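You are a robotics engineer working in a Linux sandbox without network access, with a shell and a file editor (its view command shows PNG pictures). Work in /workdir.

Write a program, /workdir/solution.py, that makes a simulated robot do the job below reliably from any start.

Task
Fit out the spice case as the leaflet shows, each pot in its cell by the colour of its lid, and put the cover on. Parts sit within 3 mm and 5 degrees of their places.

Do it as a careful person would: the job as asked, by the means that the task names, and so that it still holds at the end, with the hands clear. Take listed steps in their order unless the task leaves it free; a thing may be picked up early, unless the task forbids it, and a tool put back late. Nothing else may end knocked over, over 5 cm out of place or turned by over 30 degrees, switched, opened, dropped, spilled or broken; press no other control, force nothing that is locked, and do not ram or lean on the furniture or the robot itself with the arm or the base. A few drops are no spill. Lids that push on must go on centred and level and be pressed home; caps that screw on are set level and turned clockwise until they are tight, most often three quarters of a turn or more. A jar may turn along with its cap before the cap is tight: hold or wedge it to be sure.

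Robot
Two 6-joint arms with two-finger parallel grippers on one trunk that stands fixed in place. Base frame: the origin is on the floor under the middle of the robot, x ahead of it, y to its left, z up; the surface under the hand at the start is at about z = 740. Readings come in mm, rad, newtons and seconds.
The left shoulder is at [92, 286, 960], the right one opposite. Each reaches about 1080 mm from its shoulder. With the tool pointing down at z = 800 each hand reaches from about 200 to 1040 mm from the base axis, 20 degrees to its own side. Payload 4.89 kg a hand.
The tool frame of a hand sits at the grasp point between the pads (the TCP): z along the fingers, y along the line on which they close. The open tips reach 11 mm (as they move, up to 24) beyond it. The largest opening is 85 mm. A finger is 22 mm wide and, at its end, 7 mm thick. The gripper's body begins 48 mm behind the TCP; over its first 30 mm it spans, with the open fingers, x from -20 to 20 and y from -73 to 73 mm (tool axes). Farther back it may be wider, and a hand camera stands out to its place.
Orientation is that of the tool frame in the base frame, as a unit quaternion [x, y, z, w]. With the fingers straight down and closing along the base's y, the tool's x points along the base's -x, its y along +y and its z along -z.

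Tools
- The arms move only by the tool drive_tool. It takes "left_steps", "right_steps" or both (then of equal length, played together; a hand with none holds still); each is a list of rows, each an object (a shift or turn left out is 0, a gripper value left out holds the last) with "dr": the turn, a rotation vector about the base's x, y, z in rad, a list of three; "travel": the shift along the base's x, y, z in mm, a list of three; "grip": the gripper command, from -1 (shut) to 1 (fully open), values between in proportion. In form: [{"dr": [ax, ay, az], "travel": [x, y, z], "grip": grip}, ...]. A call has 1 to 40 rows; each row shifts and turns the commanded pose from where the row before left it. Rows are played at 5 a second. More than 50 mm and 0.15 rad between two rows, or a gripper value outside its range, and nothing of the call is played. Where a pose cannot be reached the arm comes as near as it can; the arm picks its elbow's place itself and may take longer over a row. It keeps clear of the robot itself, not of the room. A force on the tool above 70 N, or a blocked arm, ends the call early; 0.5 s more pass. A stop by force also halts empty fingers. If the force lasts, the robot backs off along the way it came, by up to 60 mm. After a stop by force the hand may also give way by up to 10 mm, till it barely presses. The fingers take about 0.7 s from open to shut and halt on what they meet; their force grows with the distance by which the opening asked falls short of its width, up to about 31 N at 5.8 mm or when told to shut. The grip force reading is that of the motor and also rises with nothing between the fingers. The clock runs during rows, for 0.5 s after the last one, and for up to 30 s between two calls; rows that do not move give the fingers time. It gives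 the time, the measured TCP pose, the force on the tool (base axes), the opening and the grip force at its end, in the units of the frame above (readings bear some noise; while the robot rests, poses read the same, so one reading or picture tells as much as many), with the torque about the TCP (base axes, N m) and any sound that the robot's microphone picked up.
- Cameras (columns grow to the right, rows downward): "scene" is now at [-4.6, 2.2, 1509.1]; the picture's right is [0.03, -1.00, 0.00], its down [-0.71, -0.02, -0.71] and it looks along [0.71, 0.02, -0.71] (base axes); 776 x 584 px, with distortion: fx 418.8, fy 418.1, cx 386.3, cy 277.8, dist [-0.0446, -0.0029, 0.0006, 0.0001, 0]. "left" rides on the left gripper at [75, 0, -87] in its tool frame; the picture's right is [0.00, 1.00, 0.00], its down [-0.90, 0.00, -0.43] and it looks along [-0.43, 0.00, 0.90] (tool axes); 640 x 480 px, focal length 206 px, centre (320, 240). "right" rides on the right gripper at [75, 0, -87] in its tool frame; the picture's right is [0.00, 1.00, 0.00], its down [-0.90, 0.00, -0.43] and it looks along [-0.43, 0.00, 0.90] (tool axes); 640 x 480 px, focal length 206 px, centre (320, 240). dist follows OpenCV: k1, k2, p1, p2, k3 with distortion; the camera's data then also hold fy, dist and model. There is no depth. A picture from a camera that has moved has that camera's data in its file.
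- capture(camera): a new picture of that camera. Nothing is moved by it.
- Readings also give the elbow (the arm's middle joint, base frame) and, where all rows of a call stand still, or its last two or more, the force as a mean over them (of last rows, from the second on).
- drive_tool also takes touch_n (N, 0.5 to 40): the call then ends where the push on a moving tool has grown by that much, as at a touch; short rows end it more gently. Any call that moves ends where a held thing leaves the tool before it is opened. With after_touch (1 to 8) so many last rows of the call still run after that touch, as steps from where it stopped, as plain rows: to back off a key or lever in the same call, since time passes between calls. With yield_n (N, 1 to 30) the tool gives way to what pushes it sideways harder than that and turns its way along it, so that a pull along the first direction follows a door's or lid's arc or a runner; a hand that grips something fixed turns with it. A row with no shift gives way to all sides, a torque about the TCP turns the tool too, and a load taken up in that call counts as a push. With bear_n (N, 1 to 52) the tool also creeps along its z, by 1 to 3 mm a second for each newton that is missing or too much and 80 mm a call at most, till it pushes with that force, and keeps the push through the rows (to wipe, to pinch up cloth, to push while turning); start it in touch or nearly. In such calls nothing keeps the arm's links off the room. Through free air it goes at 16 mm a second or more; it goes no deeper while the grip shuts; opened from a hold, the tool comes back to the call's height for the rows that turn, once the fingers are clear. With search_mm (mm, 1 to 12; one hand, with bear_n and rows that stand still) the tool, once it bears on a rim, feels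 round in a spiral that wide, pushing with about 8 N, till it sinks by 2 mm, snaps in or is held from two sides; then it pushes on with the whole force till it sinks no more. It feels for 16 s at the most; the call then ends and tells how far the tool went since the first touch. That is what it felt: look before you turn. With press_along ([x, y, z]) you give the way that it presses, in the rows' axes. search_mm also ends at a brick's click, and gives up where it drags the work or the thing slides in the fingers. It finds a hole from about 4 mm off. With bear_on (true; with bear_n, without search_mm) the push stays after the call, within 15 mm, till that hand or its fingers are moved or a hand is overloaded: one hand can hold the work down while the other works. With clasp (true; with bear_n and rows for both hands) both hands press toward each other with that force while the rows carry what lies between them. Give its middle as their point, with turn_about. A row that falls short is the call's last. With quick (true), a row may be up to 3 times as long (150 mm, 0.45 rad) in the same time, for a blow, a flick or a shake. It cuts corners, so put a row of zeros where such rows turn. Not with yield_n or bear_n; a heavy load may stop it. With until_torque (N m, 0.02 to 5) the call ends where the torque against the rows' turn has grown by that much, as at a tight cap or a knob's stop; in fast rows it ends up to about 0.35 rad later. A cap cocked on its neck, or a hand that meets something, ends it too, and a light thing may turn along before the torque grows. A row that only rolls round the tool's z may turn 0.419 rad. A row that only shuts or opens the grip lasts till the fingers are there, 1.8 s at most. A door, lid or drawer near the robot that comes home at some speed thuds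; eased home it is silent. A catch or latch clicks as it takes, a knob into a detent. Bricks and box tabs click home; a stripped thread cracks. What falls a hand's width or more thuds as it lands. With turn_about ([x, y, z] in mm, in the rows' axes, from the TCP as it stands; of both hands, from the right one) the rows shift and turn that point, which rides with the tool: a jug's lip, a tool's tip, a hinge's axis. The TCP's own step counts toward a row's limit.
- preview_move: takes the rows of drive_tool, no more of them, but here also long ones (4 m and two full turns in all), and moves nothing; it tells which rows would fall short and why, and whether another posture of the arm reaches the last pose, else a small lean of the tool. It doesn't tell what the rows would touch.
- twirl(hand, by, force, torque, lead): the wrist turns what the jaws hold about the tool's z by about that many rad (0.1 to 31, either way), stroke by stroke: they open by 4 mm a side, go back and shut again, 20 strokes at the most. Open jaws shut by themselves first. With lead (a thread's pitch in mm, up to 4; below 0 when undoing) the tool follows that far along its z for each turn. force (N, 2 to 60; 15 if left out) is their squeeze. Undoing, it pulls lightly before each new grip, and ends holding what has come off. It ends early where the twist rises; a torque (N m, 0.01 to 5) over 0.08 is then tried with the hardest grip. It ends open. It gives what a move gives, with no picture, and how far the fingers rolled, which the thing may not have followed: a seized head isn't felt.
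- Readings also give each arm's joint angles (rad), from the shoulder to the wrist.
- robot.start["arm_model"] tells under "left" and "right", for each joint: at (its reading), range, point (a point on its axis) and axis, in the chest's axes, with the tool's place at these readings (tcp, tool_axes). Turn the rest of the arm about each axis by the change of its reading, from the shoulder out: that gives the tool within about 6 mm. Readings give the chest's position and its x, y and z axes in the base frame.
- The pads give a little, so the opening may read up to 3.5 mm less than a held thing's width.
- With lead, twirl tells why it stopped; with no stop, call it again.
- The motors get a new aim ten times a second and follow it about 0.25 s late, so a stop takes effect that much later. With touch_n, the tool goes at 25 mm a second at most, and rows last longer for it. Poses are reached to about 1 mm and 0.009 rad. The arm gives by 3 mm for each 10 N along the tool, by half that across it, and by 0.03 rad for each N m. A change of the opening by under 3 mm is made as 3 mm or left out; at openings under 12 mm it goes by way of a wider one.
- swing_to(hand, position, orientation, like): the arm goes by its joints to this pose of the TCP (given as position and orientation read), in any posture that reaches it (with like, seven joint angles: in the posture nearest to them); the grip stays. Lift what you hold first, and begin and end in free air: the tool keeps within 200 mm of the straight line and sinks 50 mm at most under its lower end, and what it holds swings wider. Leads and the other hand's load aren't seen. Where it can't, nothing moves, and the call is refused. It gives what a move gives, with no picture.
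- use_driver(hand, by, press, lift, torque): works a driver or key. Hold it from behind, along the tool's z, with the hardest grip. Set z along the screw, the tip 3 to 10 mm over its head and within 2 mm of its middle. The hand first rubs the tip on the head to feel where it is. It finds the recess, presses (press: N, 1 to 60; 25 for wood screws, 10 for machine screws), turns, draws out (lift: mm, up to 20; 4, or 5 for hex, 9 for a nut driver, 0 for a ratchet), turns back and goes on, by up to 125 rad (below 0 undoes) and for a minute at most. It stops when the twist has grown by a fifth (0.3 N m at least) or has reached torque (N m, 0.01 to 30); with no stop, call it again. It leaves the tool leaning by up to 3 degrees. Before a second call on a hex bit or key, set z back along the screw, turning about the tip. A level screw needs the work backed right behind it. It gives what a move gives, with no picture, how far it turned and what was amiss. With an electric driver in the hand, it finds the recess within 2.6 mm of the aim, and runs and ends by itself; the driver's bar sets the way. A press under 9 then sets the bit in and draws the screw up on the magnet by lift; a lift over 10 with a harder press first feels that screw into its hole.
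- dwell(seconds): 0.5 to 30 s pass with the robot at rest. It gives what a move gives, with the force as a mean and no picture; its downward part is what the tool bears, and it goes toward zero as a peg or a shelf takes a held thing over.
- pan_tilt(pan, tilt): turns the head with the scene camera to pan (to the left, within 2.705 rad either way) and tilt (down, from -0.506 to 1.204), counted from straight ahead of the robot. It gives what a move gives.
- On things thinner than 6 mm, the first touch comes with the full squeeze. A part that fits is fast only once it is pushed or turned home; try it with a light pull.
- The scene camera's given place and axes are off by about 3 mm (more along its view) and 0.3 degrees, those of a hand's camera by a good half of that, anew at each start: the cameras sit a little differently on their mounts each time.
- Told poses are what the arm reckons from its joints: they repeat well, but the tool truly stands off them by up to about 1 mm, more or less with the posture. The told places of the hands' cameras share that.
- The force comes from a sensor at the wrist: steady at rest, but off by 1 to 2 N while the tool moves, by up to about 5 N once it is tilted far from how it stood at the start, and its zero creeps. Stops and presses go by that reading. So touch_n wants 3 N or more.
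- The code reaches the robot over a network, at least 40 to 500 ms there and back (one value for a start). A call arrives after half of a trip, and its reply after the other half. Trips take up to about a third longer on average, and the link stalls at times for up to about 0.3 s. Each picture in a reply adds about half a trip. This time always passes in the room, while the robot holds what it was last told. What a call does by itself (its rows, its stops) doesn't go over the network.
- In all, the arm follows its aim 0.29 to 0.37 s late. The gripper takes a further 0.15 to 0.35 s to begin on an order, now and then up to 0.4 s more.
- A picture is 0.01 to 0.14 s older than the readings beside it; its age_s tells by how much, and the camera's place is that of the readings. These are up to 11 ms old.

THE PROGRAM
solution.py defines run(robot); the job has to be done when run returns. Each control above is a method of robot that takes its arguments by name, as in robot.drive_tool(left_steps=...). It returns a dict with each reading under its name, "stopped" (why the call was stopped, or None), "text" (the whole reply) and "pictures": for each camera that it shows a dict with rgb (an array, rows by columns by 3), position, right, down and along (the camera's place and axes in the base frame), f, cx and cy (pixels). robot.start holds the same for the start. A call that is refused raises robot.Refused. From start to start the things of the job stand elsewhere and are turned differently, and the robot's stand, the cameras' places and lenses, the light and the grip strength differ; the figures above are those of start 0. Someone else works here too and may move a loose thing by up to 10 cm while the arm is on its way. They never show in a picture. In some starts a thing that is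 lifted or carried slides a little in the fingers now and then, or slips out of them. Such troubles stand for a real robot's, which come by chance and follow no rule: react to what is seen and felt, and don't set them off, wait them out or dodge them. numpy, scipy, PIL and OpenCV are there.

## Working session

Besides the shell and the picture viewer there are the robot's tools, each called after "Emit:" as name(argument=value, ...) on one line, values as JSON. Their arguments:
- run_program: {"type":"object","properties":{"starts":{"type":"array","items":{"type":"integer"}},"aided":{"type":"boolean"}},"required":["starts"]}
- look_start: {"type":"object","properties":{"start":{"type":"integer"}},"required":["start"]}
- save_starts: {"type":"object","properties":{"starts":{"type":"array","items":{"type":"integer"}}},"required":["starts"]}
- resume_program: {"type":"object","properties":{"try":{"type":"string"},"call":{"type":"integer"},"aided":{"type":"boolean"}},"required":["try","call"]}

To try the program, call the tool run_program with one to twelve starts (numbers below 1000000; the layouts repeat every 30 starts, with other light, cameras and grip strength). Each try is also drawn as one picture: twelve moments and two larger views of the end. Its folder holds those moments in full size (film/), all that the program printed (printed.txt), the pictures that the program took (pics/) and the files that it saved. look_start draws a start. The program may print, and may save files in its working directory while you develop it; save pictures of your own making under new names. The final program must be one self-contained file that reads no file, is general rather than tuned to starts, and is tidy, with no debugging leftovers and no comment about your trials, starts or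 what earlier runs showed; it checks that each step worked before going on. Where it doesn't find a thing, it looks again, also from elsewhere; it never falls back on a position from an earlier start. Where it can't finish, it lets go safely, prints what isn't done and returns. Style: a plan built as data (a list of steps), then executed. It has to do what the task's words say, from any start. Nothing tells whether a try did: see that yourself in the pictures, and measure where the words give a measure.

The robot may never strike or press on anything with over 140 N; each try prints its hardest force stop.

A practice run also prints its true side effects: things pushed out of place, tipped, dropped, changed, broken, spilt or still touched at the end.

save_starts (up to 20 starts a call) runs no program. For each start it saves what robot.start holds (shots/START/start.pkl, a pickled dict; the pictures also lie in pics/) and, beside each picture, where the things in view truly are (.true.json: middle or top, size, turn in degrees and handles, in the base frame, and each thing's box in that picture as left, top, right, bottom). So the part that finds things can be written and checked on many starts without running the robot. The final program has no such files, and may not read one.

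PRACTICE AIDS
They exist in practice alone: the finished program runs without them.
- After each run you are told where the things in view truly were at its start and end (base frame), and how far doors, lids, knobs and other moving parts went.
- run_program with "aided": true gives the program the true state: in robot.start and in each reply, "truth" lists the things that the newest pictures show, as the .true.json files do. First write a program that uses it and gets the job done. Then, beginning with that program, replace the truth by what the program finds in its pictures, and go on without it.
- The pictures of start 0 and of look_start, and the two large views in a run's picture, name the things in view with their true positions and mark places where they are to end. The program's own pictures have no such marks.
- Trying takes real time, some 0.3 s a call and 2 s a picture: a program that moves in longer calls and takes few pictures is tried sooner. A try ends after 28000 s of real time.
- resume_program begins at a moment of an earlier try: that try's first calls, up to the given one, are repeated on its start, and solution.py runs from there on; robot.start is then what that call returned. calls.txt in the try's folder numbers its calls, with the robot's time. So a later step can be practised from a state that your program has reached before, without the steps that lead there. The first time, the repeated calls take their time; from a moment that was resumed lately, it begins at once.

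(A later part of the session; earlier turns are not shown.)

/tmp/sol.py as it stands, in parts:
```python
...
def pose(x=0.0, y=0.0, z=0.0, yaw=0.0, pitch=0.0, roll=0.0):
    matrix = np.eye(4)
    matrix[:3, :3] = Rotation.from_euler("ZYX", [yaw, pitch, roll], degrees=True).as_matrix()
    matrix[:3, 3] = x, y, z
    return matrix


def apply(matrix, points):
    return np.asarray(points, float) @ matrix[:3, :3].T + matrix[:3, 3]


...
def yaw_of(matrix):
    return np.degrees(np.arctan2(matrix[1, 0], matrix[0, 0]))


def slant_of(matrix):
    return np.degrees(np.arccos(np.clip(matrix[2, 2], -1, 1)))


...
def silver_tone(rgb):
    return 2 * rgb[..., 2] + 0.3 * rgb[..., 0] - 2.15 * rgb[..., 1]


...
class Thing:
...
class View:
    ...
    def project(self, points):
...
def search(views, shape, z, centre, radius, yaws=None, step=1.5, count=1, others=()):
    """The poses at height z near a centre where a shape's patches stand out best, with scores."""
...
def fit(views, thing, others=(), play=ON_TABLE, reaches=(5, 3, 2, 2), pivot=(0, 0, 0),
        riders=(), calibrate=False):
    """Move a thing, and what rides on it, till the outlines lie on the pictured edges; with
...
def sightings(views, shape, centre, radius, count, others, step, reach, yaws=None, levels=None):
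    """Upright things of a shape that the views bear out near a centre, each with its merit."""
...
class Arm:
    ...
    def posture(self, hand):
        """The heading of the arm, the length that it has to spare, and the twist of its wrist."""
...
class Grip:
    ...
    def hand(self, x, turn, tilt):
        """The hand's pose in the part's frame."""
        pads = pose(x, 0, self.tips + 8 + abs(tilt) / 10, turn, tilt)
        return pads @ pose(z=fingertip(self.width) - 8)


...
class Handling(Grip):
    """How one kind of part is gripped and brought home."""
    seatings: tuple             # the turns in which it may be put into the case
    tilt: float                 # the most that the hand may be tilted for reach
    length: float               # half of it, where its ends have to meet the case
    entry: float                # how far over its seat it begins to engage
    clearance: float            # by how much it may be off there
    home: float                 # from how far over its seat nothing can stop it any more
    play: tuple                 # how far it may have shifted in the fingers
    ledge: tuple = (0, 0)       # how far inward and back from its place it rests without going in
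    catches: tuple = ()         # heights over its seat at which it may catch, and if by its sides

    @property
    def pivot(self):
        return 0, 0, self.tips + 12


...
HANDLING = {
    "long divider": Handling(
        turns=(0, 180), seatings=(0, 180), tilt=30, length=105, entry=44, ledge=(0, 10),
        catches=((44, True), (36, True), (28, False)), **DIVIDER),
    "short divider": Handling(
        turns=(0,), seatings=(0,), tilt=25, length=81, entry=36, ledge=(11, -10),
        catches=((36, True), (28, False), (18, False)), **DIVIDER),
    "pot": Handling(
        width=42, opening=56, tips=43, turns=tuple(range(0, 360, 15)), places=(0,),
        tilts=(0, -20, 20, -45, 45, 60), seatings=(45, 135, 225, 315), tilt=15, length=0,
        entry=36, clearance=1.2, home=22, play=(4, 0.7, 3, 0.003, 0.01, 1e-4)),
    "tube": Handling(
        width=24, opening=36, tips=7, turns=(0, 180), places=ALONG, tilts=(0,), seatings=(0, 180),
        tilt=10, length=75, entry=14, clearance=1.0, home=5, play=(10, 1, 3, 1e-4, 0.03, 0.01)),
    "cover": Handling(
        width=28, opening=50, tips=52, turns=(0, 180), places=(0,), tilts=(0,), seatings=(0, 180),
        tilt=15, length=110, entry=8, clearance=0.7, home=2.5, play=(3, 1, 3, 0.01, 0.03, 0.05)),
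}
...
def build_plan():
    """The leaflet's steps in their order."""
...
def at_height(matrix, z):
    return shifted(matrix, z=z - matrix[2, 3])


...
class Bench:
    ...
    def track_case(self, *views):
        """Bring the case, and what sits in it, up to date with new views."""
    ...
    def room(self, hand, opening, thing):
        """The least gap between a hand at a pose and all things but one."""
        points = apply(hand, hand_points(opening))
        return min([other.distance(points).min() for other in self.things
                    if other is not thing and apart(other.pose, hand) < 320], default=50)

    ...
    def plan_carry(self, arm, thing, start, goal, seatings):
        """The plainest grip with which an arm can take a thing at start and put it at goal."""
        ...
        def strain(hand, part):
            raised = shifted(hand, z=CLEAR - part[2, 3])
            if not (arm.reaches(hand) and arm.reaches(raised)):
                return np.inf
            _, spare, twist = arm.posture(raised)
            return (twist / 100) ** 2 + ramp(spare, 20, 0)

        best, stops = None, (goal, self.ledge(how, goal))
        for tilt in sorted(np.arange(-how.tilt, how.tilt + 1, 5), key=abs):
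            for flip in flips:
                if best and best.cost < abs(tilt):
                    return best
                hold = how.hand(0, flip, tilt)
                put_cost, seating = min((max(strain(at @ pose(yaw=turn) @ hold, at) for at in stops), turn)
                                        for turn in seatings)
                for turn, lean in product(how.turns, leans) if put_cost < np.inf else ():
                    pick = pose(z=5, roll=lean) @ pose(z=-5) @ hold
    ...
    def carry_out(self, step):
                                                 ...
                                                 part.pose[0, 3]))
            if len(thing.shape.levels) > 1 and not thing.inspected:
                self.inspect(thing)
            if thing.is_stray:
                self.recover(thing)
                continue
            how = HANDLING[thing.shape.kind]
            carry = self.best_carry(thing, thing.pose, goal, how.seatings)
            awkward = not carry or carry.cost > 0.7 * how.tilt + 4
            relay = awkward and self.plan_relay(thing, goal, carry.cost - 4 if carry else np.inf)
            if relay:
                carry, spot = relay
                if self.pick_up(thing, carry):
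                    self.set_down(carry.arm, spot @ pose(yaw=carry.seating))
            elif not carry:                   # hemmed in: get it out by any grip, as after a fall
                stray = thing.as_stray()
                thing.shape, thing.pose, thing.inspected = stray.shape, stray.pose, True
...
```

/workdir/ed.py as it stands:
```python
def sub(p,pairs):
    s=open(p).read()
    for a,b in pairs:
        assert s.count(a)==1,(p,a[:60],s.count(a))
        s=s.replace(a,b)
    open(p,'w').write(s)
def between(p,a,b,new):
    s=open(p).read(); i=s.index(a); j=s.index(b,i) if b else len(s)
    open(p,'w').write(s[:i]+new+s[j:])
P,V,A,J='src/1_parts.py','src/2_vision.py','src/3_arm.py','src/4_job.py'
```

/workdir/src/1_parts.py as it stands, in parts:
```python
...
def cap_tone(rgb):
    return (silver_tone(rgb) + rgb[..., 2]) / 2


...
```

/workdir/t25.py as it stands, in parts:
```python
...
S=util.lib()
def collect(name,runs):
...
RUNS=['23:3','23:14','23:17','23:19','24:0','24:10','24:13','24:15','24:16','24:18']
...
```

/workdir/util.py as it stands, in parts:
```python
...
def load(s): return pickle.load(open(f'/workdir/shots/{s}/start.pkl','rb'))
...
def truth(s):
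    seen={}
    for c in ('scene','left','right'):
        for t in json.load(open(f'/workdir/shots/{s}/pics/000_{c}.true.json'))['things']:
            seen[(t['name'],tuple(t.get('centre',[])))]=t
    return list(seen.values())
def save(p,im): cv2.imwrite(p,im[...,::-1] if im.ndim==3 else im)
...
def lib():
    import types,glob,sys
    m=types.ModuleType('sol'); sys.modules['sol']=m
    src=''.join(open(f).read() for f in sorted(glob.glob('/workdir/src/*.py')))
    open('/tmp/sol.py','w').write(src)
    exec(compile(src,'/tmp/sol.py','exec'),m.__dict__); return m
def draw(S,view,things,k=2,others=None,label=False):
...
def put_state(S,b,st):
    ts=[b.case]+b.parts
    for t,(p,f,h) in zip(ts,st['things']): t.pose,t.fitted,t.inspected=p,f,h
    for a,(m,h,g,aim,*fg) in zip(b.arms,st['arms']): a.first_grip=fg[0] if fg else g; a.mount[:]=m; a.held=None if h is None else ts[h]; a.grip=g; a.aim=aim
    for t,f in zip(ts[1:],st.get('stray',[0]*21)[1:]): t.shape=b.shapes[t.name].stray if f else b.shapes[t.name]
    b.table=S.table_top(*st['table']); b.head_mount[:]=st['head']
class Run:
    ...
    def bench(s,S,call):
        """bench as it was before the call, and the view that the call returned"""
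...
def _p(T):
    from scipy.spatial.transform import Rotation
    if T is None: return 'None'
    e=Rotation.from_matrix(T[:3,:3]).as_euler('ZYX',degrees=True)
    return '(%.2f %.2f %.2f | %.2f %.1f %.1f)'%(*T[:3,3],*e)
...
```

View /tmp/m.png

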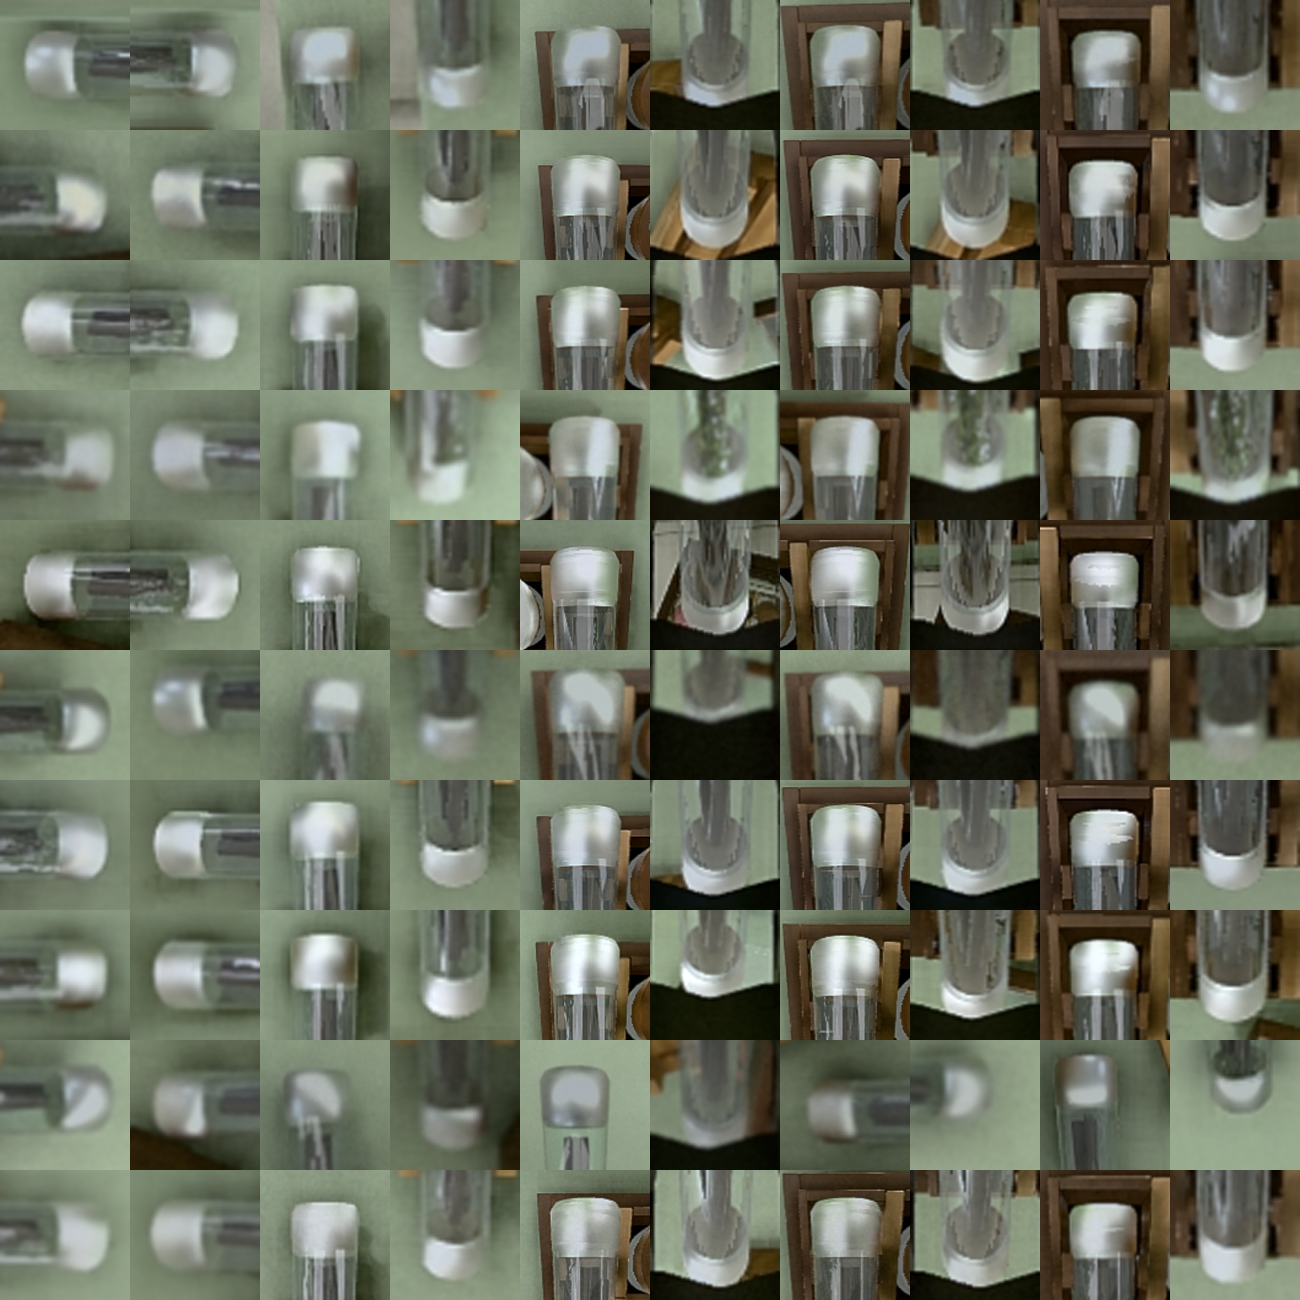

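```bash
cd /workdir && cat > t26.py <<'E'
from t25 import *
from numpy.linalg import inv
def mk(k1,k2,cap,k3): return lambda rgb:k1*rgb[...,::2].min(-1)/(rgb[...,1]+0.05)+k2*np.minimum(rgb[...,2],cap)+k3*rgb[...,2]
def mk2(k1,k2,cap,k3): return lambda rgb:k1*np.maximum((rgb[...,2]+np.minimum(rgb[...,0],1.25*rgb[...,1]))/(2*rgb[...,1]+0.05),0)+k2*np.minimum(rgb[...,2],cap)+k3*rgb[...,2]
T={'old':S.cap_tone,'a':mk(1,1,.6,0),'b':mk(1.5,1,.6,.15),'c':mk(1.5,.7,.8,.1),'d':mk2(1.5,1,.6,.15),'e':mk2(1.5,.7,.8,.1),'f':mk2(1.5,0.3,1.0,.1)}
res={k:{'tab':[],'held':[],'seat':[]} for k in T}
for rn in RUNS:
    R=util.Run(rn); L=collect('tube',[rn]); c0=L[0][1]
    b,arm,v0=R.bench(S,c0-2); v1=R.bench(S,c0)[2]; v2=R.bench(S,L[1][1])[2]; t=b.parts[-2]; others=[x for x in b.things if x is not t]
    groups=[([v0,v1,v2],t.pose,752,others)]
    if rn=='24:16':
        for cs in ((493,495,498),(522,524,527),(541,543,546)):
            b=R.bench(S,cs[0])[0]; groups.append(([R.bench(S,c)[2] for c in cs],b.parts[-2].pose,740,others))
    for k,f in T.items():
        t.shape.tone=f
        for vs,p,z,others in groups:
            r=S.sightings(vs,t.shape,p[:2,3],24,1,others,1,8,S.yaw_of(p)+np.arange(-6,7,1.5),[z]); ref=r[0][1]
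            for v in vs:
                th=S.Thing('t',t.shape,S.search([v],t.shape,z,ref.pose[:2,3],12,S.yaw_of(p)+np.arange(-6,7,1.5),1)[0][1]); s=S.fit([v],th,others,S.ON_TABLE,(8,3,2,2))
                d=inv(ref.pose)@th.pose; res[k]['tab'].append((s,*d[:2,3],th.pose[2,3]-z,S.yaw_of(d)))
    for _,c,kind in L[2:5]:
        if kind=='confirm': continue
        for k,f in T.items():
            b,arm,v=R.bench(S,c); t=b.parts[-2]; t.shape.tone=f
            if kind=='held':
                t.pose=arm.hand@arm.first_grip; p=t.pose; s=S.fit([v],t,(),(10,1,.3,1e-4,.003,.01),(12,6,3,2,2),(0,0,19))
            else:
                b.track_case(v); p=t.pose=b.case.pose@S.pose(0,S.TUBE_ROW,S.CRADLE); 
                if p[:3,0]@arm.hand[:3,0]<0: p=t.pose=p@S.pose(yaw=180)
                s=S.fit([v],t,b.things,play=(3, 3, 1.5, 0.01, 0.02, 0.02))
            d=inv(p)@t.pose; res[k][kind].append((s,*d[:3,3],S.yaw_of(d)))
for kind in ('tab','held','seat'):
  for k in T:
    a=np.array(res[k][kind]); print(kind,k,'sup mean %.2f low'%a[:,0].mean(),np.sort(a[:,0])[:4],'mean',a[:,1:].mean(0),'sd',a[:,1:].std(0),'max',np.abs(a[:,1:]).max(0))
E
time python3 t26.py
```

```text
Traceback (most recent call last):
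  File "/workdir/t26.py", line 17, in <module>
    r=S.sightings(vs,t.shape,p[:2,3],24,1,others,1,8,S.yaw_of(p)+np.arange(-6,7,1.5),[z]); ref=r[0][1]
                                                                                               ~^^^
IndexError: list index out of range

real	0m1.002s
user	0m1.127s
sys	0m0.070s
```

```bash
cd /workdir && sed -i 's/; ref=r\[0\]\[1\]/; ref=r[0][1] if r else S.Thing("t",t.shape,p)/' t26.py; time python3 t26.py
```

```text
tab old sup mean 0.58 low [0.33 0.4  0.41 0.42] mean [ 0.17  0.01  0.22 -0.03] sd [2.01 3.15 0.49 1.14] max [ 5.76 12.64  1.67  2.79]
tab a sup mean 0.31 low [0.07 0.1  0.11 0.12] mean [ 0.15  0.56  0.15 -0.17] sd [2.49 2.74 0.29 1.28] max [7.68 8.97 1.15 5.49]
tab b sup mean 0.55 low [0.2  0.29 0.3  0.33] mean [ 0.32  0.36  0.34 -0.12] sd [1.86 1.86 0.47 0.78] max [5.76 7.23 1.36 1.8 ]
tab c sup mean 0.60 low [0.29 0.35 0.37 0.46] mean [ 0.44  0.38  0.3  -0.05] sd [1.89 1.69 0.42 0.62] max [5.84 7.08 1.36 1.57]
tab d sup mean 0.58 low [0.37 0.37 0.41 0.42] mean [0.35 0.33 0.36 0.15] sd [1.86 1.99 0.5  1.13] max [5.78 7.09 1.52 5.36]
tab e sup mean 0.63 low [0.39 0.44 0.45 0.47] mean [ 0.36  0.33  0.34 -0.04] sd [1.79 1.71 0.46 0.6 ] max [5.86 7.01 1.35 1.56]
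tab f sup mean 0.61 low [0.36 0.4  0.42 0.44] mean [ 0.1   0.27  0.39 -0.02] sd [2.09 2.55 0.49 0.71] max [ 5.72 11.59  1.42  2.2 ]
held old sup mean 0.77 low [0.36 0.41 0.54 0.67] mean [-1.48 -0.04 -0.03 -0.03] sd [0.85 0.51 0.11 0.28] max [3.12 2.03 0.27 0.9 ]
held a sup mean 0.52 low [0.1  0.26 0.33 0.39] mean [-1.48 -0.17  0.07  0.  ] sd [0.8  0.48 0.07 0.27] max [3.17 1.81 0.18 0.8 ]
held b sup mean 0.66 low [0.26 0.35 0.43 0.54] mean [-1.47 -0.16  0.08  0.04] sd [0.82 0.31 0.09 0.21] max [3.15 0.71 0.24 0.67]
held c sup mean 0.67 low [0.3  0.36 0.42 0.53] mean [-1.48 -0.3   0.06 -0.05] sd [0.84 0.54 0.1  0.32] max [3.2  2.24 0.25 1.04]
held d sup mean 0.63 low [0.29 0.29 0.39 0.48] mean [-1.47 -0.18  0.06  0.03] sd [0.82 0.3  0.08 0.24] max [3.17 0.73 0.21 0.56]
held e sup mean 0.69 low [0.33 0.38 0.39 0.55] mean [-1.47 -0.19  0.06  0.03] sd [0.83 0.24 0.1  0.24] max [3.17 0.63 0.27 0.6 ]
held f sup mean 0.69 low [0.31 0.32 0.45 0.5 ] mean [-1.47 -0.2   0.06  0.04] sd [0.83 0.24 0.09 0.24] max [3.15 0.54 0.26 0.61]
seat old sup mean 0.95 low [0.92 0.94 0.95 0.95] mean [ 0.3  -0.55  0.45 -0.11] sd [0.28 0.27 0.4  0.12] max [0.8  0.94 1.2  0.38]
seat a sup mean 0.70 low [0.55 0.59 0.67 0.69] mean [ 0.02 -0.51  1.34 -0.09] sd [0.23 0.35 0.38 0.11] max [0.41 1.11 2.2  0.28]
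seat b sup mean 0.85 low [0.55 0.85 0.86 0.87] mean [ 0.06 -0.52  1.36 -0.11] sd [0.21 0.29 0.31 0.11] max [0.35 1.08 1.85 0.34]
seat c sup mean 0.84 low [0.55 0.85 0.85 0.87] mean [ 0.06 -0.52  1.37 -0.11] sd [0.22 0.29 0.32 0.1 ] max [0.35 1.08 1.75 0.33]
seat d sup mean 0.84 low [0.53 0.81 0.83 0.84] mean [ 0.05 -0.49  1.4  -0.12] sd [0.2  0.27 0.29 0.11] max [0.34 0.99 1.81 0.32]
seat e sup mean 0.85 low [0.55 0.81 0.83 0.9 ] mean [ 0.07 -0.5   1.41 -0.14] sd [0.2  0.26 0.33 0.09] max [0.34 0.99 1.97 0.31]
seat f sup mean 0.84 low [0.55 0.78 0.81 0.87] mean [ 0.06 -0.51  1.55 -0.14] sd [0.21 0.23 0.46 0.11] max [0.32 0.95 2.48 0.37]
real	1m27.679s
user	1m26.022s
sys	0m0.378s
```

```bash
cd /workdir && sed -i "s/^T={.*/T={'old':S.cap_tone,'e':mk2(1.5,.7,.8,.1),'g':mk2(2.2,1.0,.85,.15),'h':mk2(2.0,1.0,.9,.0)}/" t26.py; cat >> t26.py <<'E'
for i in range(len(res['old']['tab'])//3):
    print(i,' | '.join(' '.join('%.2f(%4.1f %4.1f)'%r[:3] for r in res[k]['tab'][3*i:3*i+3]) for k in list(T)[::2]))
E
python3 t26.py
```

```text
tab old sup mean 0.58 low [0.33 0.4  0.41 0.42] mean [ 0.17  0.01  0.22 -0.03] sd [2.01 3.15 0.49 1.14] max [ 5.76 12.64  1.67  2.79]
tab e sup mean 0.63 low [0.39 0.44 0.45 0.47] mean [ 0.36  0.33  0.34 -0.04] sd [1.79 1.71 0.46 0.6 ] max [5.86 7.01 1.35 1.56]
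tab g sup mean 0.68 low [0.41 0.49 0.51 0.52] mean [ 0.33  0.28  0.29 -0.01] sd [1.88 1.9  0.46 0.61] max [5.78 6.91 1.36 1.6 ]
tab h sup mean 0.66 low [0.43 0.45 0.47 0.49] mean [0.29 0.45 0.3  0.17] sd [1.98 2.64 0.46 0.72] max [ 5.71 12.88  1.38  2.39]
held old sup mean 0.77 low [0.36 0.41 0.54 0.67] mean [-1.48 -0.04 -0.03 -0.03] sd [0.85 0.51 0.11 0.28] max [3.12 2.03 0.27 0.9 ]
held e sup mean 0.69 low [0.33 0.38 0.39 0.55] mean [-1.47 -0.19  0.06  0.03] sd [0.83 0.24 0.1  0.24] max [3.17 0.63 0.27 0.6 ]
held g sup mean 0.76 low [0.44 0.48 0.5  0.63] mean [-1.45 -0.14  0.04  0.08] sd [0.85 0.41 0.11 0.42] max [3.18 1.35 0.27 1.63]
held h sup mean 0.73 low [0.41 0.48 0.53 0.61] mean [-1.46 -0.12  0.05  0.09] sd [0.85 0.4  0.11 0.42] max [3.17 1.29 0.26 1.64]
seat old sup mean 0.95 low [0.92 0.94 0.95 0.95] mean [ 0.3  -0.55  0.45 -0.11] sd [0.28 0.27 0.4  0.12] max [0.8  0.94 1.2  0.38]
seat e sup mean 0.85 low [0.55 0.81 0.83 0.9 ] mean [ 0.07 -0.5   1.41 -0.14] sd [0.2  0.26 0.33 0.09] max [0.34 0.99 1.97 0.31]
seat g sup mean 0.89 low [0.65 0.83 0.87 0.92] mean [ 0.08 -0.5   1.41 -0.14] sd [0.21 0.26 0.39 0.09] max [0.35 0.97 2.18 0.31]
seat h sup mean 0.87 low [0.63 0.81 0.85 0.89] mean [ 0.08 -0.51  1.45 -0.14] sd [0.21 0.25 0.4  0.09] max [0.35 0.96 2.28 0.32]
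0 0.48( 5.6 12.6) 0.43( 5.8  4.9) 0.44( 1.8  0.6) | 0.53( 5.1  6.9) 0.49( 5.8  5.3) 0.51( 1.7  1.1)
1 0.52(-2.9 -6.2) 0.58( 0.2  1.4) 0.55( 0.2 -0.0) | 0.59(-1.7 -1.6) 0.69(-0.2  0.1) 0.67(-0.9  0.1)
2 0.67( 0.1 -2.5) 0.78(-0.7  0.4) 0.61(-1.2 -0.4) | 0.80(-1.0  0.6) 0.86(-0.5  0.3) 0.64(-0.2 -0.5)
3 0.50(-1.7 -4.8) 0.61( 0.5  0.2) 0.67(-0.2 -0.1) | 0.65(-0.8 -0.3) 0.69( 0.8  1.0) 0.60(-0.2 -1.6)
4 0.85(-1.9 -3.1) 0.87(-0.8  0.9) 0.68(-1.0 -0.4) | 0.84(-1.3  0.4) 0.97(-0.8  0.7) 0.68(-1.0 -0.3)
5 0.48(-2.7 -6.8) 0.61( 0.3  0.2) 0.47( 2.4 -0.5) | 0.54(-2.0 -5.1) 0.74( 0.0  0.1) 0.52( 2.8  0.1)
6 0.80(-1.3 -2.8) 0.89(-0.2 -0.3) 0.76(-1.0  0.2) | 0.93(-0.3  0.1) 0.95(-0.3 -0.4) 0.74(-0.6  0.2)
7 0.72(-4.6  2.7) 0.59( 3.2 -0.2) 0.42(-0.5 -1.4) | 0.76( 3.5  3.9) 0.60( 3.7  0.7) 0.59(-0.1 -2.4)
8 0.68(-0.0 -1.6) 0.47( 0.4  3.4) 0.52( 1.3 -0.0) | 0.64(-1.7 -0.3) 0.63(-0.2  0.2) 0.52(-0.5 -0.0)
9 0.41(-0.7 -0.1) 0.45(-0.3  3.6) 0.47( 0.4  2.8) | 0.61(-0.5 -0.5) 0.60(-0.8 -0.5) 0.57( 0.9  1.4)
10 0.47( 2.0 -2.2) 0.44( 0.3 -0.2) 0.33( 1.9 -3.3) | 0.87( 2.1 -1.8) 0.60( 0.3  1.6) 0.41( 1.6  1.5)
11 0.51( 2.3  0.8) 0.43( 1.4  2.4) 0.40( 0.0  0.5) | 0.80( 2.0 -0.2) 0.63( 1.8  0.8) 0.64(-0.2 -0.3)
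12 0.61(-2.2 -0.5) 0.75(-0.5  0.7) 0.90( 1.0 -0.3) | 0.63(-3.4 -0.3) 0.68(-0.9  0.5) 0.94( 0.8 -0.3)
```

```bash
cd /workdir && cat > t27.py <<'E'
from t25 import *
import cv2
def mk2(k1,k2,cap,k3): return lambda rgb:k1*np.maximum((rgb[...,2]+np.minimum(rgb[...,0],1.25*rgb[...,1]))/(2*rgb[...,1]+0.05),0)+k2*np.minimum(rgb[...,2],cap)+k3*rgb[...,2]
rows=[]
for rn in sys.argv[1:]:
    R=util.Run(rn); L=collect('tube',[rn]); c0=L[0][1]
    b,arm,v0=R.bench(S,c0-2); vs=[v0,R.bench(S,c0)[2],R.bench(S,L[1][1])[2]]; t=b.parts[-2]; others=[x for x in b.things if x is not t]; p=t.pose
    t.shape.tone=mk2(2.2,1.0,.85,.15)
    m,ref=S.sightings(vs,t.shape,p[:2,3],24,1,others,1,8,S.yaw_of(p)+np.arange(-6,7,1.5),[752])[0]
    print(rn,m,util._p(p),util._p(ref.pose)); row=[]
    for v in vs:
        im=util.draw(S,v,[ref],k=3,others=others); u=v.project(S.apply(ref.pose,[(-95,0,12),(95,0,12)])).mean(0)*3
        im=cv2.getRectSubPix(im,(900,900),tuple(map(float,u)))
        if v is vs[2]: im=im.transpose(1,0,2)
        row.append(im[350:550])
    rows.append(np.vstack(row))
util.save('/tmp/m.png',np.hstack(rows))
E
rm -f /tmp/m.png; python3 t27.py 23:3 24:15
```

```text
Traceback (most recent call last):
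  File "/workdir/t27.py", line 9, in <module>
    m,ref=S.sightings(vs,t.shape,p[:2,3],24,1,others,1,8,S.yaw_of(p)+np.arange(-6,7,1.5),[752])[0]
          ~~~~~~~~~~~~~~~~~~~~~~~~~~~~~~~~~~~~~~~~~~~~~~~~~~~~~~~~~~~~~~~~~~~~~~~~~~~~~~~~~~~~~^^^
IndexError: list index out of range
```

View /tmp/m.png

```text
The path /tmp/m.png does not exist. Please provide a valid path.
```

```bash
cd /workdir && python3 - <<'E'
s=open('t27.py').read()
s=s.replace("m,ref=S.sightings(vs,t.shape,p[:2,3],24,1,others,1,8,S.yaw_of(p)+np.arange(-6,7,1.5),[752])[0]","sc,q=S.search(vs,t.shape,752,p[:2,3],24,S.yaw_of(p)+np.arange(-6,7,1.5),1)[0]; ref=S.Thing('t',t.shape,q); m=(sc,S.fit(vs,ref,others,S.ON_TABLE,(8,3,2,2)),util._p(q))")
open('t27.py','w').write(s)
E
rm -f /tmp/m.png; python3 t27.py 23:3 24:15; grep -h 'tube (' runs/023_start3/printed.txt runs/024_start15/printed.txt | cut -c1-160
```

```text
23:3 (np.float64(0.3628709316253662), np.float32(0.19100504), '(531.13 -145.12 752.00 | 88.25 0.0 0.0)') (536.13 -146.12 739.50 | 89.75 -0.0 0.0) (531.51 -142.95 750.60 | 88.45 -0.0 -0.0)
24:15 (np.float64(0.4444923996925354), np.float32(0.36098567), '(551.74 -97.67 752.00 | 85.71 0.0 0.0)') (554.74 -98.67 739.66 | 85.71 -0.0 0.0) (552.59 -97.29 751.29 | 84.29 0.0 -0.0)
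[c35 p16 t82]      tube (536.13 -146.12 739.50 | 89.75 -0.0 0.0) [0.21, 0.16, 0.09, 0.07]
[c501 p119 t1122] STEP tube (0.00 -79.50 39.00 | 0.00 0.0 0.0)
[c505 p121 t1127]   confirm tube (535.51 -145.81 740.14 | 88.56 -0.0 0.0) moved (0.30 0.62 0.64 | -1.19 0.0 -0.0) [0.37, 0.22]
[c508 p122 t1136]   confirm tube (535.60 -144.72 740.33 | -91.07 -0.0 -0.0) moved (-1.09 0.06 0.19 | 0.37 -0.0 -0.0) [0.33]
[c35 p16 t74]      tube (554.99 -98.43 740.03 | 85.74 -0.0 0.0) [0.32, 0.17]
[c96 p38 t219]      tube (554.87 -98.57 739.85 | 85.66 -0.0 0.0) [0.3, 0.18]
[c156 p65 t449]      tube (554.74 -98.67 739.66 | 85.71 -0.0 0.0) [0.31]
[c523 p155 t1175] STEP tube (0.00 -79.50 39.00 | 0.00 0.0 0.0)
[c528 p157 t1185]   confirm tube (554.16 -98.15 741.52 | 85.70 -0.0 0.0) moved (0.48 0.61 1.86 | -0.01 0.0 -0.0) [0.41, 0.26]
[c531 p158 t1194]   confirm tube (554.96 -99.08 739.53 | -94.35 0.0 -0.0) moved (0.87 0.87 -1.99 | -0.05 0.0 0.0) [0.52]
```

View /tmp/m.png

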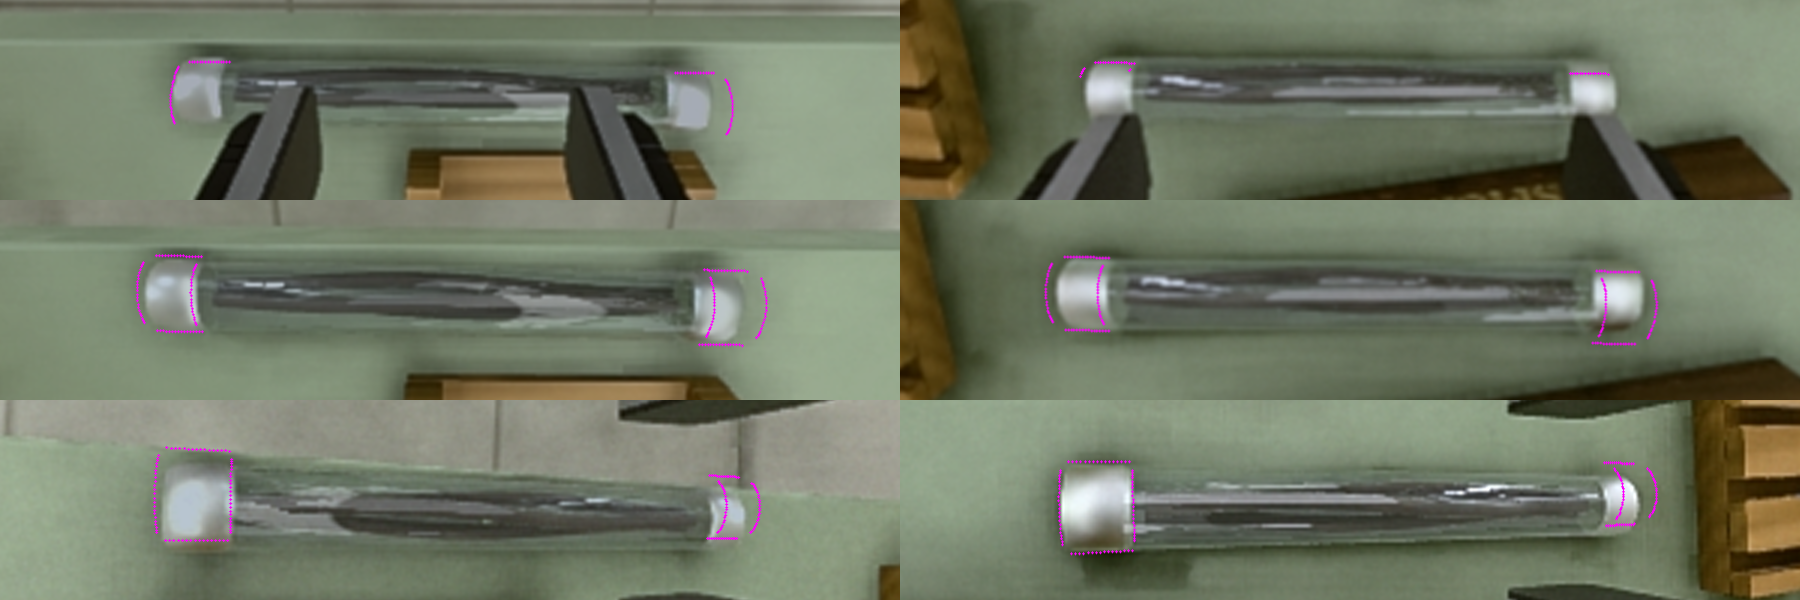

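```bash
cd /workdir && python3 - <<'E'
from ed import *
sub(P,[("""    return (silver_tone(rgb) + rgb[..., 2]) / 2
""",'''    """Silver is less green than the table and brighter than the case; its glints count little."""
    red, green, blue = np.moveaxis(rgb, -1, 0)
    greyness = (blue + np.minimum(red, 1.25 * green)) / (green + 0.025)
    return 1.1 * greyness + np.minimum(blue, 0.85) + 0.15 * blue
''')])
E
cat > t28.py <<'E'
from t25 import *
from copy import copy
from numpy.linalg import inv
for rn in RUNS:
    R=util.Run(rn); L=collect('tube',[rn]); c0=L[0][1]
    b,arm,v0=R.bench(S,c0-2); vs=[v0,R.bench(S,c0)[2],R.bench(S,L[1][1])[2]]; util.put_state(S,b,R.L[L[1][1]+1][3]); t=b.parts[-2]; t.shape=b.shapes['tube']; others=[x for x in b.things if x is not t]
    z=740 if t.pose[2,3]<746 else 752; t.pose=S.pose(*t.pose[:2,3],z,S.yaw_of(t.pose))
    s=S.fit(vs,t,others,(5,5,5,1e-4,1e-4,.1),(5,3,2,2)); o='%s z%d dz %.1f s%.2f'%(rn,z,t.pose[2,3]-z,s); ref=t.pose
    for vv in ([vs[1]],[vs[2]]):
      o+=' |'
      for cap in t.shape.outline:
        sh=copy(t.shape); sh.outline=[cap]; th=S.Thing('t',sh,ref); s=S.fit(vv,th,others,(5,2,1e-4,1e-4,1e-4,1e-4),(5,3,2,2)); o+='  %.1f(s%.2f)'%((inv(ref)@th.pose)[0,3],s)
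    for _,c,kind in L[2:5]:
        if kind=='confirm': continue
        b,arm,v=R.bench(S,c); t=b.parts[-2]; o+=' | '+kind
        if kind=='held': ref=arm.hand@arm.first_grip
        else:
            b.track_case(v); ref=b.case.pose@S.pose(0,S.TUBE_ROW,S.CRADLE)
            if ref[:3,0]@arm.hand[:3,0]<0: ref=ref@S.pose(yaw=180)
        for cap in t.shape.outline:
            sh=copy(t.shape); sh.outline=[cap]; th=S.Thing('t',sh,ref); s=S.fit([v],th,[],(5,2,1e-4,1e-4,1e-4,1e-4),(8,3,2,2)); o+='  %.1f(%.1f)'%((inv(ref)@th.pose)[0,3],s)
    print(o)
E
python3 t28.py
```

```text
23:3 z740 dz 0.1 s0.73 |  -0.3(s0.80)  0.2(s0.97) |  -2.2(s0.90)  -0.7(s0.76) | held  -1.5(0.7)  -2.5(0.7) | held  -1.5(0.8)  -2.6(0.6) | seat  0.0(1.0)  0.7(0.9)
23:14 z752 dz 1.9 s0.65 |  1.2(s0.58)  0.8(s0.88) |  -0.5(s0.85)  -0.5(s0.97) | held  -1.8(0.8)  -0.0(0.0) | held  -1.8(0.9)  0.0(0.0) | seat  -0.1(0.9)  0.4(0.9)
23:17 z752 dz 1.0 s0.69 |  0.1(s0.83)  1.0(s0.87) |  -1.0(s0.94)  -0.4(s0.87) | held  -2.2(0.9)  -0.0(0.0) | held  -2.2(0.9)  0.0(0.0) | seat  0.4(0.8)  1.0(0.8)
23:19 z752 dz 2.0 s0.55 |  0.6(s0.92)  0.4(s0.43) |  -0.4(s0.92)  -1.5(s0.44) | held  -0.3(0.6)  0.0(0.0) | held  -0.6(0.4)  -0.0(0.0) | held  -0.5(0.7)  -0.0(0.0)
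24:0 z752 dz 1.3 s0.67 |  0.3(s0.94)  1.0(s1.00) |  -0.9(s0.94)  -0.3(s0.90) | held  -1.7(0.9)  -0.0(0.0) | held  -1.7(0.9)  0.0(0.0) | seat  0.1(1.0)  0.7(1.0)
24:10 z752 dz -0.0 s0.51 |  -0.2(s0.57)  0.2(s0.95) |  -3.2(s0.53)  -2.1(s0.62) | held  -1.2(0.6)  -1.0(0.4) | held  -1.4(0.8)  -0.9(0.4) | seat  -0.1(0.5)  1.5(0.7)
24:13 z752 dz 1.5 s0.85 |  0.1(s0.89)  0.4(s1.00) |  -1.0(s0.96)  -0.6(s1.00) | held  -3.1(0.8)  0.0(0.0) | held  -3.2(0.9)  0.0(0.0) | seat  -0.2(0.9)  0.4(0.7)
24:15 z740 dz 1.6 s0.78 |  0.6(s0.67)  1.3(s0.92) |  -0.4(s0.96)  -0.0(s1.00) | held  -1.8(0.8)  -5.2(0.6) | held  -1.8(0.9)  -5.5(0.9) | seat  -0.3(0.9)  0.6(0.8)
24:16 z752 dz 0.7 s0.58 |  -0.8(s0.80)  -0.1(s0.61) |  0.7(s0.85)  0.7(s0.42) | held  -0.6(0.4)  0.0(0.0)
24:18 z752 dz 0.9 s0.64 |  0.7(s0.81)  2.2(s0.87) |  -0.5(s0.93)  0.2(s0.93) | held  -0.3(0.9)  0.0(0.0) | held  -0.3(0.9)  0.0(0.0) | seat  0.3(1.0)  1.1(1.0)
```

```bash
cd /workdir && sed -i 's/95\.5/95.8/g; s/roller((-95.8, -79.5), 12), roller((79.5, 95.8), 12)/roller((-95.8, -79.8), 12), roller((79.8, 95.8), 12)/' src/1_parts.py && grep -n '95\.8' src/1_parts.py; python3 - <<'E'
import util,numpy as np
S=util.lib(); R=util.Run('24:16'); b,_,_=R.bench(S,478)
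how=S.HANDLING['tube']; goal=b.case.pose@S.pose(0,S.TUBE_ROW,S.CRADLE)
print(util._p(goal),b.arms[0].length,b.arms[0].shoulder,b.arms[0].offset,b.arms[0].tool,b.arms[0].wrist)
for a in b.arms:
  for turn in (0,180):
    for lean in (0,-10,10):
      print(a.side,turn,lean,[np.round(a.posture(S.at_height(goal,z)@S.pose(yaw=turn)@S.pose(roll=lean)@how.hand(0,0,t))[1:]) for t in (0,-10,10) for z in (779,S.CLEAR)])
for s in range(20):
    t=[x for x in util.truth(s) if 'case' in x['name']][0]; print(s,np.round(t['centre'][:2]),round(t['yaw']),np.round(util.load(s)['chest position']),end='; ')
E
```

```text
383:    caps = [roller((-95.8, -79.8), 12), roller((79.8, 95.8), 12)]
385:    looks = "tube", [roller((-95.8, 95.8), 12)], caps, cap_tone, patches, 180, True, 1
(909.68 15.09 778.57 | 83.85 -0.0 0.0) 817.0254176913453 [ 59.7 420.  960.2] -134.02087999999998 242.09027 100.01009000000002
left 0 0 [array([-20., 101.]), array([-28., 101.]), array([-36., 104.]), array([-44., 104.]), array([-5., 99.]), array([-13.,  99.])]
left 0 -10 [array([ 26., 102.]), array([ 18., 102.]), array([  9., 105.]), array([  2., 105.]), array([40., 99.]), array([33., 99.])]
left 0 10 [array([-68., 100.]), array([-76., 100.]), array([-83., 103.]), array([-92., 103.]), array([-53.,  98.]), array([-62.,  98.])]
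left 180 0 [array([-20., -79.]), array([-28., -79.]), array([ -5., -81.]), array([-13., -81.]), array([-36., -76.]), array([-44., -76.])]
left 180 -10 [array([-68., -80.]), array([-76., -80.]), array([-53., -82.]), array([-62., -82.]), array([-83., -77.]), array([-92., -77.])]
left 180 10 [array([ 26., -78.]), array([ 18., -78.]), array([ 40., -81.]), array([ 33., -81.]), array([  9., -75.]), array([  2., -75.])]
right 0 0 [array([-33.,  65.]), array([-41.,  65.]), array([-9., 67.]), array([-16.,  67.]), array([-60.,  62.]), array([-68.,  62.])]
right 0 -10 [array([ 7., 64.]), array([-0., 64.]), array([31., 66.]), array([24., 66.]), array([-20.,  61.]), array([-27.,  61.])]
right 0 10 [array([-76.,  66.]), array([-84.,  66.]), array([-51.,  68.]), array([-59.,  68.]), array([-102.,   64.]), array([-110.,   64.])]
right 180 0 [array([ -33., -115.]), array([ -41., -115.]), array([ -60., -118.]), array([ -68., -118.]), array([  -9., -113.]), array([ -16., -113.])]
right 180 -10 [array([ -76., -114.]), array([ -84., -114.]), array([-102., -116.]), array([-110., -116.]), array([ -51., -112.]), array([ -59., -112.])]
right 180 10 [array([   7., -116.]), array([  -0., -116.]), array([ -20., -119.]), array([ -27., -119.]), array([  31., -114.]), array([  24., -114.])]
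0 [785.  26.] 175 [ -0.   0. 960.]; 1 [ 676. -155.] -86 [ -0.   0. 960.]; 2 [634. -86.] 159 [ -0.  -0. 960.]; 3 [ 779. -140.] -100 [ -0.  -0. 960.]; 4 [ 807. -152.] 99 [ -0.  -0. 960.]; 5 [ 848. -110.] 22 [ -0.  -0. 960.]; 6 [823. -10.] -89 [  0.  -0. 960.]; 7 [775. -60.] -159 [ -0.  -0. 960.]; 8 [ 823. -191.] 87 [ -0.   0. 960.]; 9 [730. -77.] -84 [  0.  -0. 960.]; 10 [ 723. -142.] -70 [  0.  -0. 960.]; 11 [781.   2.] 95 [ -0.  -0. 960.]; 12 [ 669. -181.] 0 [ -0.   0. 960.]; 13 [ 651. -161.] -94 [  0.  -0. 960.]; 14 [805. -73.] -89 [ -0.   0. 960.]; 15 [716. -38.] -84 [  0.   0. 960.]; 16 [830.  24.] 84 [ -0.  -0. 960.]; 17 [ 811. -165.] -94 [  0.   0. 960.]; 18 [712. -72.] -105 [  0.  -0. 960.]; 19 [ 777. -140.] -97 [ -0.   0. 960.]; 
```

```bash
cd /workdir && cat > t29.py <<'E'
import util,numpy as np,collections
S=util.lib(); R=util.Run('24:16'); b,_,_=R.bench(S,478)
for p in b.parts: p.pose=None; p.shape=b.shapes[p.name]
plan=S.build_plan(); b.room=lambda *a:50
for x in (610,800,830,850,870):
  for y in (-210,-100,-30,30,80):
    bad=collections.defaultdict(set)
    for yaw in range(-180,180,15):
        b.case.pose=S.pose(x,y,740,yaw)
        for i in (0,2,3,5,6,9,14,17,18,19):
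            t=b.parts[i]; how=S.HANDLING[t.shape.kind]; goal=b.case.pose@plan[i].place
            if not any(b.plan_carry(a,t,S.pose(600,a.shoulder[1]*.5,740,q),goal,how.seatings) for a in b.arms for q in (0,90,180,270)): bad[t.shape.kind].add(yaw)
    print(x,y,{k:sorted(v) for k,v in bad.items()})
E
time python3 t29.py
```

```text
610 -210 {}
610 -100 {}
610 -30 {}
610 30 {}
610 80 {}
800 -210 {}
800 -100 {}
800 -30 {}
800 30 {}
800 80 {}
830 -210 {}
830 -100 {'tube': [105, 120]}
830 -30 {'pot': [-120, -30], 'tube': [90, 105]}
830 30 {'pot': [-150, -60], 'tube': [75, 90]}
830 80 {'tube': [60, 75]}
850 -210 {}
850 -100 {'tube': [90, 105, 120, 135]}
850 -30 {'pot': [-150, -135, -120, -105, -60, -45, -30, -15, 30, 45], 'tube': [75, 90, 105, 120]}
850 30 {'pot': [-165, -150, -135, -120, -75, -60, -45, -30, 135, 150], 'tube': [60, 75, 90, 105]}
850 80 {'tube': [45, 60, 75, 90]}
870 -210 {'tube': [105]}
870 -100 {'short divider': [-165, -150, 15], 'pot': [-150, -135, -120, -105, -90, -45, -30, -15, 0], 'long divider': [-75, 105], 'tube': [75, 90, 105, 120, 135, 150]}
870 -30 {'pot': [-180, -165, -150, -135, -120, -105, -75, -60, -45, -30, -15, 0, 15, 30, 45, 60, 150, 165], 'short divider': [0], 'tube': [60, 75, 90, 105, 120, 135]}
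870 30 {'short divider': [-180], 'pot': [-180, -165, -150, -135, -120, -105, -75, -60, -45, -30, -15, 0, 15, 30, 120, 135, 150, 165], 'tube': [45, 60, 75, 90, 105, 120]}
870 80 {'pot': [-180, -165, -150, -135, -120, -90, -75, -60, -45, -30, -15, 150, 165], 'short divider': [-15], 'tube': [45, 60, 75, 90, 105]}
real	0m37.531s
user	0m37.040s
sys	0m0.073s
```

```bash
cd /workdir && python3 - <<'E'
from ed import *
sub(J,[("""    tilt: float                 # the most that the hand may be tilted for reach
""","""    easy_tilt: float            # the tilt for reach beyond which a change of hands is better
    most_tilt: float
"""),
("seatings=(0, 180), tilt=30, length=105, entry=44, ledge=(0, 10),\n        catches","seatings=(0, 180), easy_tilt=20, most_tilt=35, length=105, entry=44,\n        ledge=(0, 10), catches"),
("seatings=(0,), tilt=25, length=81, entry=36, ledge=(11, -10),\n        catches","seatings=(0,), easy_tilt=17, most_tilt=30, length=81, entry=36,\n        ledge=(11, -10), catches"),
("seatings=(45, 135, 225, 315), tilt=15, length=0,\n        entry=36","seatings=(45, 135, 225, 315), easy_tilt=10, most_tilt=25,\n        length=0, entry=36"),
("tilt=10, length=75, entry=14, clearance=1.0, home=5, play","easy_tilt=10, most_tilt=35, length=75, entry=14, clearance=1.0, home=5,\n        play"),
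("tilt=15, length=110, entry=8, clearance=0.7, home=2.5, play","easy_tilt=10, most_tilt=20, length=110, entry=8, clearance=0.7, home=2.5,\n        play"),
("np.arange(-how.tilt, how.tilt + 1, 5)","range(-how.most_tilt, how.most_tilt + 1, 5)"),
("carry.cost > 0.7 * how.tilt + 4","carry.cost > how.easy_tilt + 4.5"),
])
E
cat > t29.py <<'E'
import util,numpy as np,collections
S=util.lib(); R=util.Run('24:16'); b,_,_=R.bench(S,478)
for p in b.parts: p.pose=None; p.shape=b.shapes[p.name]
plan=S.build_plan(); room=b.room; b.room=lambda *a:50
for x in (800,830,850,870,885):
  for y in (-100,-30,30):
    bad=collections.defaultdict(set); worst={}
    for yaw in range(-180,180,15):
        b.case.pose=S.pose(x,y,740,yaw)
        for i in (0,2,3,5,6,8,9,14,16,17,18,19):
            for k,p in enumerate(b.parts): p.pose=b.case.pose@plan[k].place if k<i else None
            t=b.parts[i]; how=S.HANDLING[t.shape.kind]; goal=b.case.pose@plan[i].place
            c=min(filter(None,(b.plan_carry(a,t,S.pose(600,a.shoulder[1]*.5,740,q),goal,how.seatings) for a in b.arms for q in (0,180))),key=lambda c:c.cost,default=None)
            if not c: bad[t.shape.kind].add(yaw); continue
            r=room(goal@S.pose(yaw=c.seating)@c.hold,how.width+9,t); k=t.shape.kind[:5]
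            worst[k]=min(worst.get(k,(99,)),(round(float(r),1),round(S.slant_of(c.hold))))
    print(x,y,{k:sorted(v) for k,v in bad.items()},worst)
E
python3 t29.py
```

```text
800 -100 {} {'long ': (14.0, 0), 'short': (9.2, 0), 'pot': (5.1, 5), 'tube': (2.8, 0), 'cover': (15.2, 0)}
800 -30 {} {'long ': (14.0, 0), 'short': (9.2, 0), 'pot': (4.5, 10), 'tube': (2.4, 5), 'cover': (15.2, 0)}
800 30 {} {'long ': (14.0, 0), 'short': (9.2, 0), 'pot': (4.5, 10), 'tube': (2.4, 5), 'cover': (15.2, 0)}
830 -100 {} {'long ': (14.0, 0), 'short': (9.2, 0), 'pot': (4.5, 10), 'tube': (1.7, 15), 'cover': (15.2, 0)}
830 -30 {} {'long ': (13.2, 10), 'short': (8.0, 10), 'pot': (3.6, 20), 'tube': (1.7, 15), 'cover': (15.2, 0)}
830 30 {} {'long ': (13.2, 10), 'short': (8.0, 10), 'pot': (3.6, 20), 'tube': (1.7, 15), 'cover': (15.2, 0)}
850 -100 {} {'long ': (12.9, 15), 'short': (8.7, 5), 'pot': (4.0, 15), 'tube': (1.4, 35), 'cover': (15.2, 0)}
850 -30 {} {'long ': (12.7, 20), 'short': (7.5, 20), 'pot': (3.6, 20), 'tube': (1.3, 30), 'cover': (15.2, 0)}
850 30 {} {'long ': (12.7, 20), 'short': (7.5, 20), 'pot': (3.6, 20), 'tube': (1.3, 30), 'cover': (15.2, 0)}
870 -100 {'short divider': [-165], 'tube': [105]} {'long ': (12.6, 25), 'short': (6.7, 30), 'pot': (3.6, 20), 'tube': (1.3, 30), 'cover': (15.2, 0)}
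870 -30 {'tube': [90]} {'long ': (12.6, 25), 'short': (7.2, 20), 'pot': (3.3, 25), 'tube': (1.3, 30), 'cover': (14.8, 5)}
870 30 {'tube': [90]} {'long ': (12.6, 25), 'short': (7.2, 20), 'pot': (3.3, 25), 'tube': (1.3, 30), 'cover': (14.8, 5)}
885 -100 {'short divider': [-165, 15], 'long divider': [-75, 105], 'tube': [90, 105]} {'long ': (12.6, 25), 'short': (6.9, 25), 'pot': (3.3, 25), 'tube': (1.3, 30), 'cover': (15.2, 0)}
885 -30 {'pot': [-150, -135, -120, -105, -60, -45, -30, -15, 30], 'long divider': [-90, 90], 'short divider': [0], 'tube': [90]} {'long ': (12.6, 30), 'short': (6.7, 30), 'pot': (3.3, 25), 'tube': (1.3, 30), 'cover': (14.1, 15)}
885 30 {'short divider': [-180], 'pot': [-165, -150, -135, -120, -75, -60, -45, -30, 150], 'long divider': [-90, 90], 'tube': [90]} {'long ': (12.6, 30), 'short': (6.7, 30), 'pot': (3.3, 25), 'tube': (1.3, 30), 'cover': (14.1, 15)}
```

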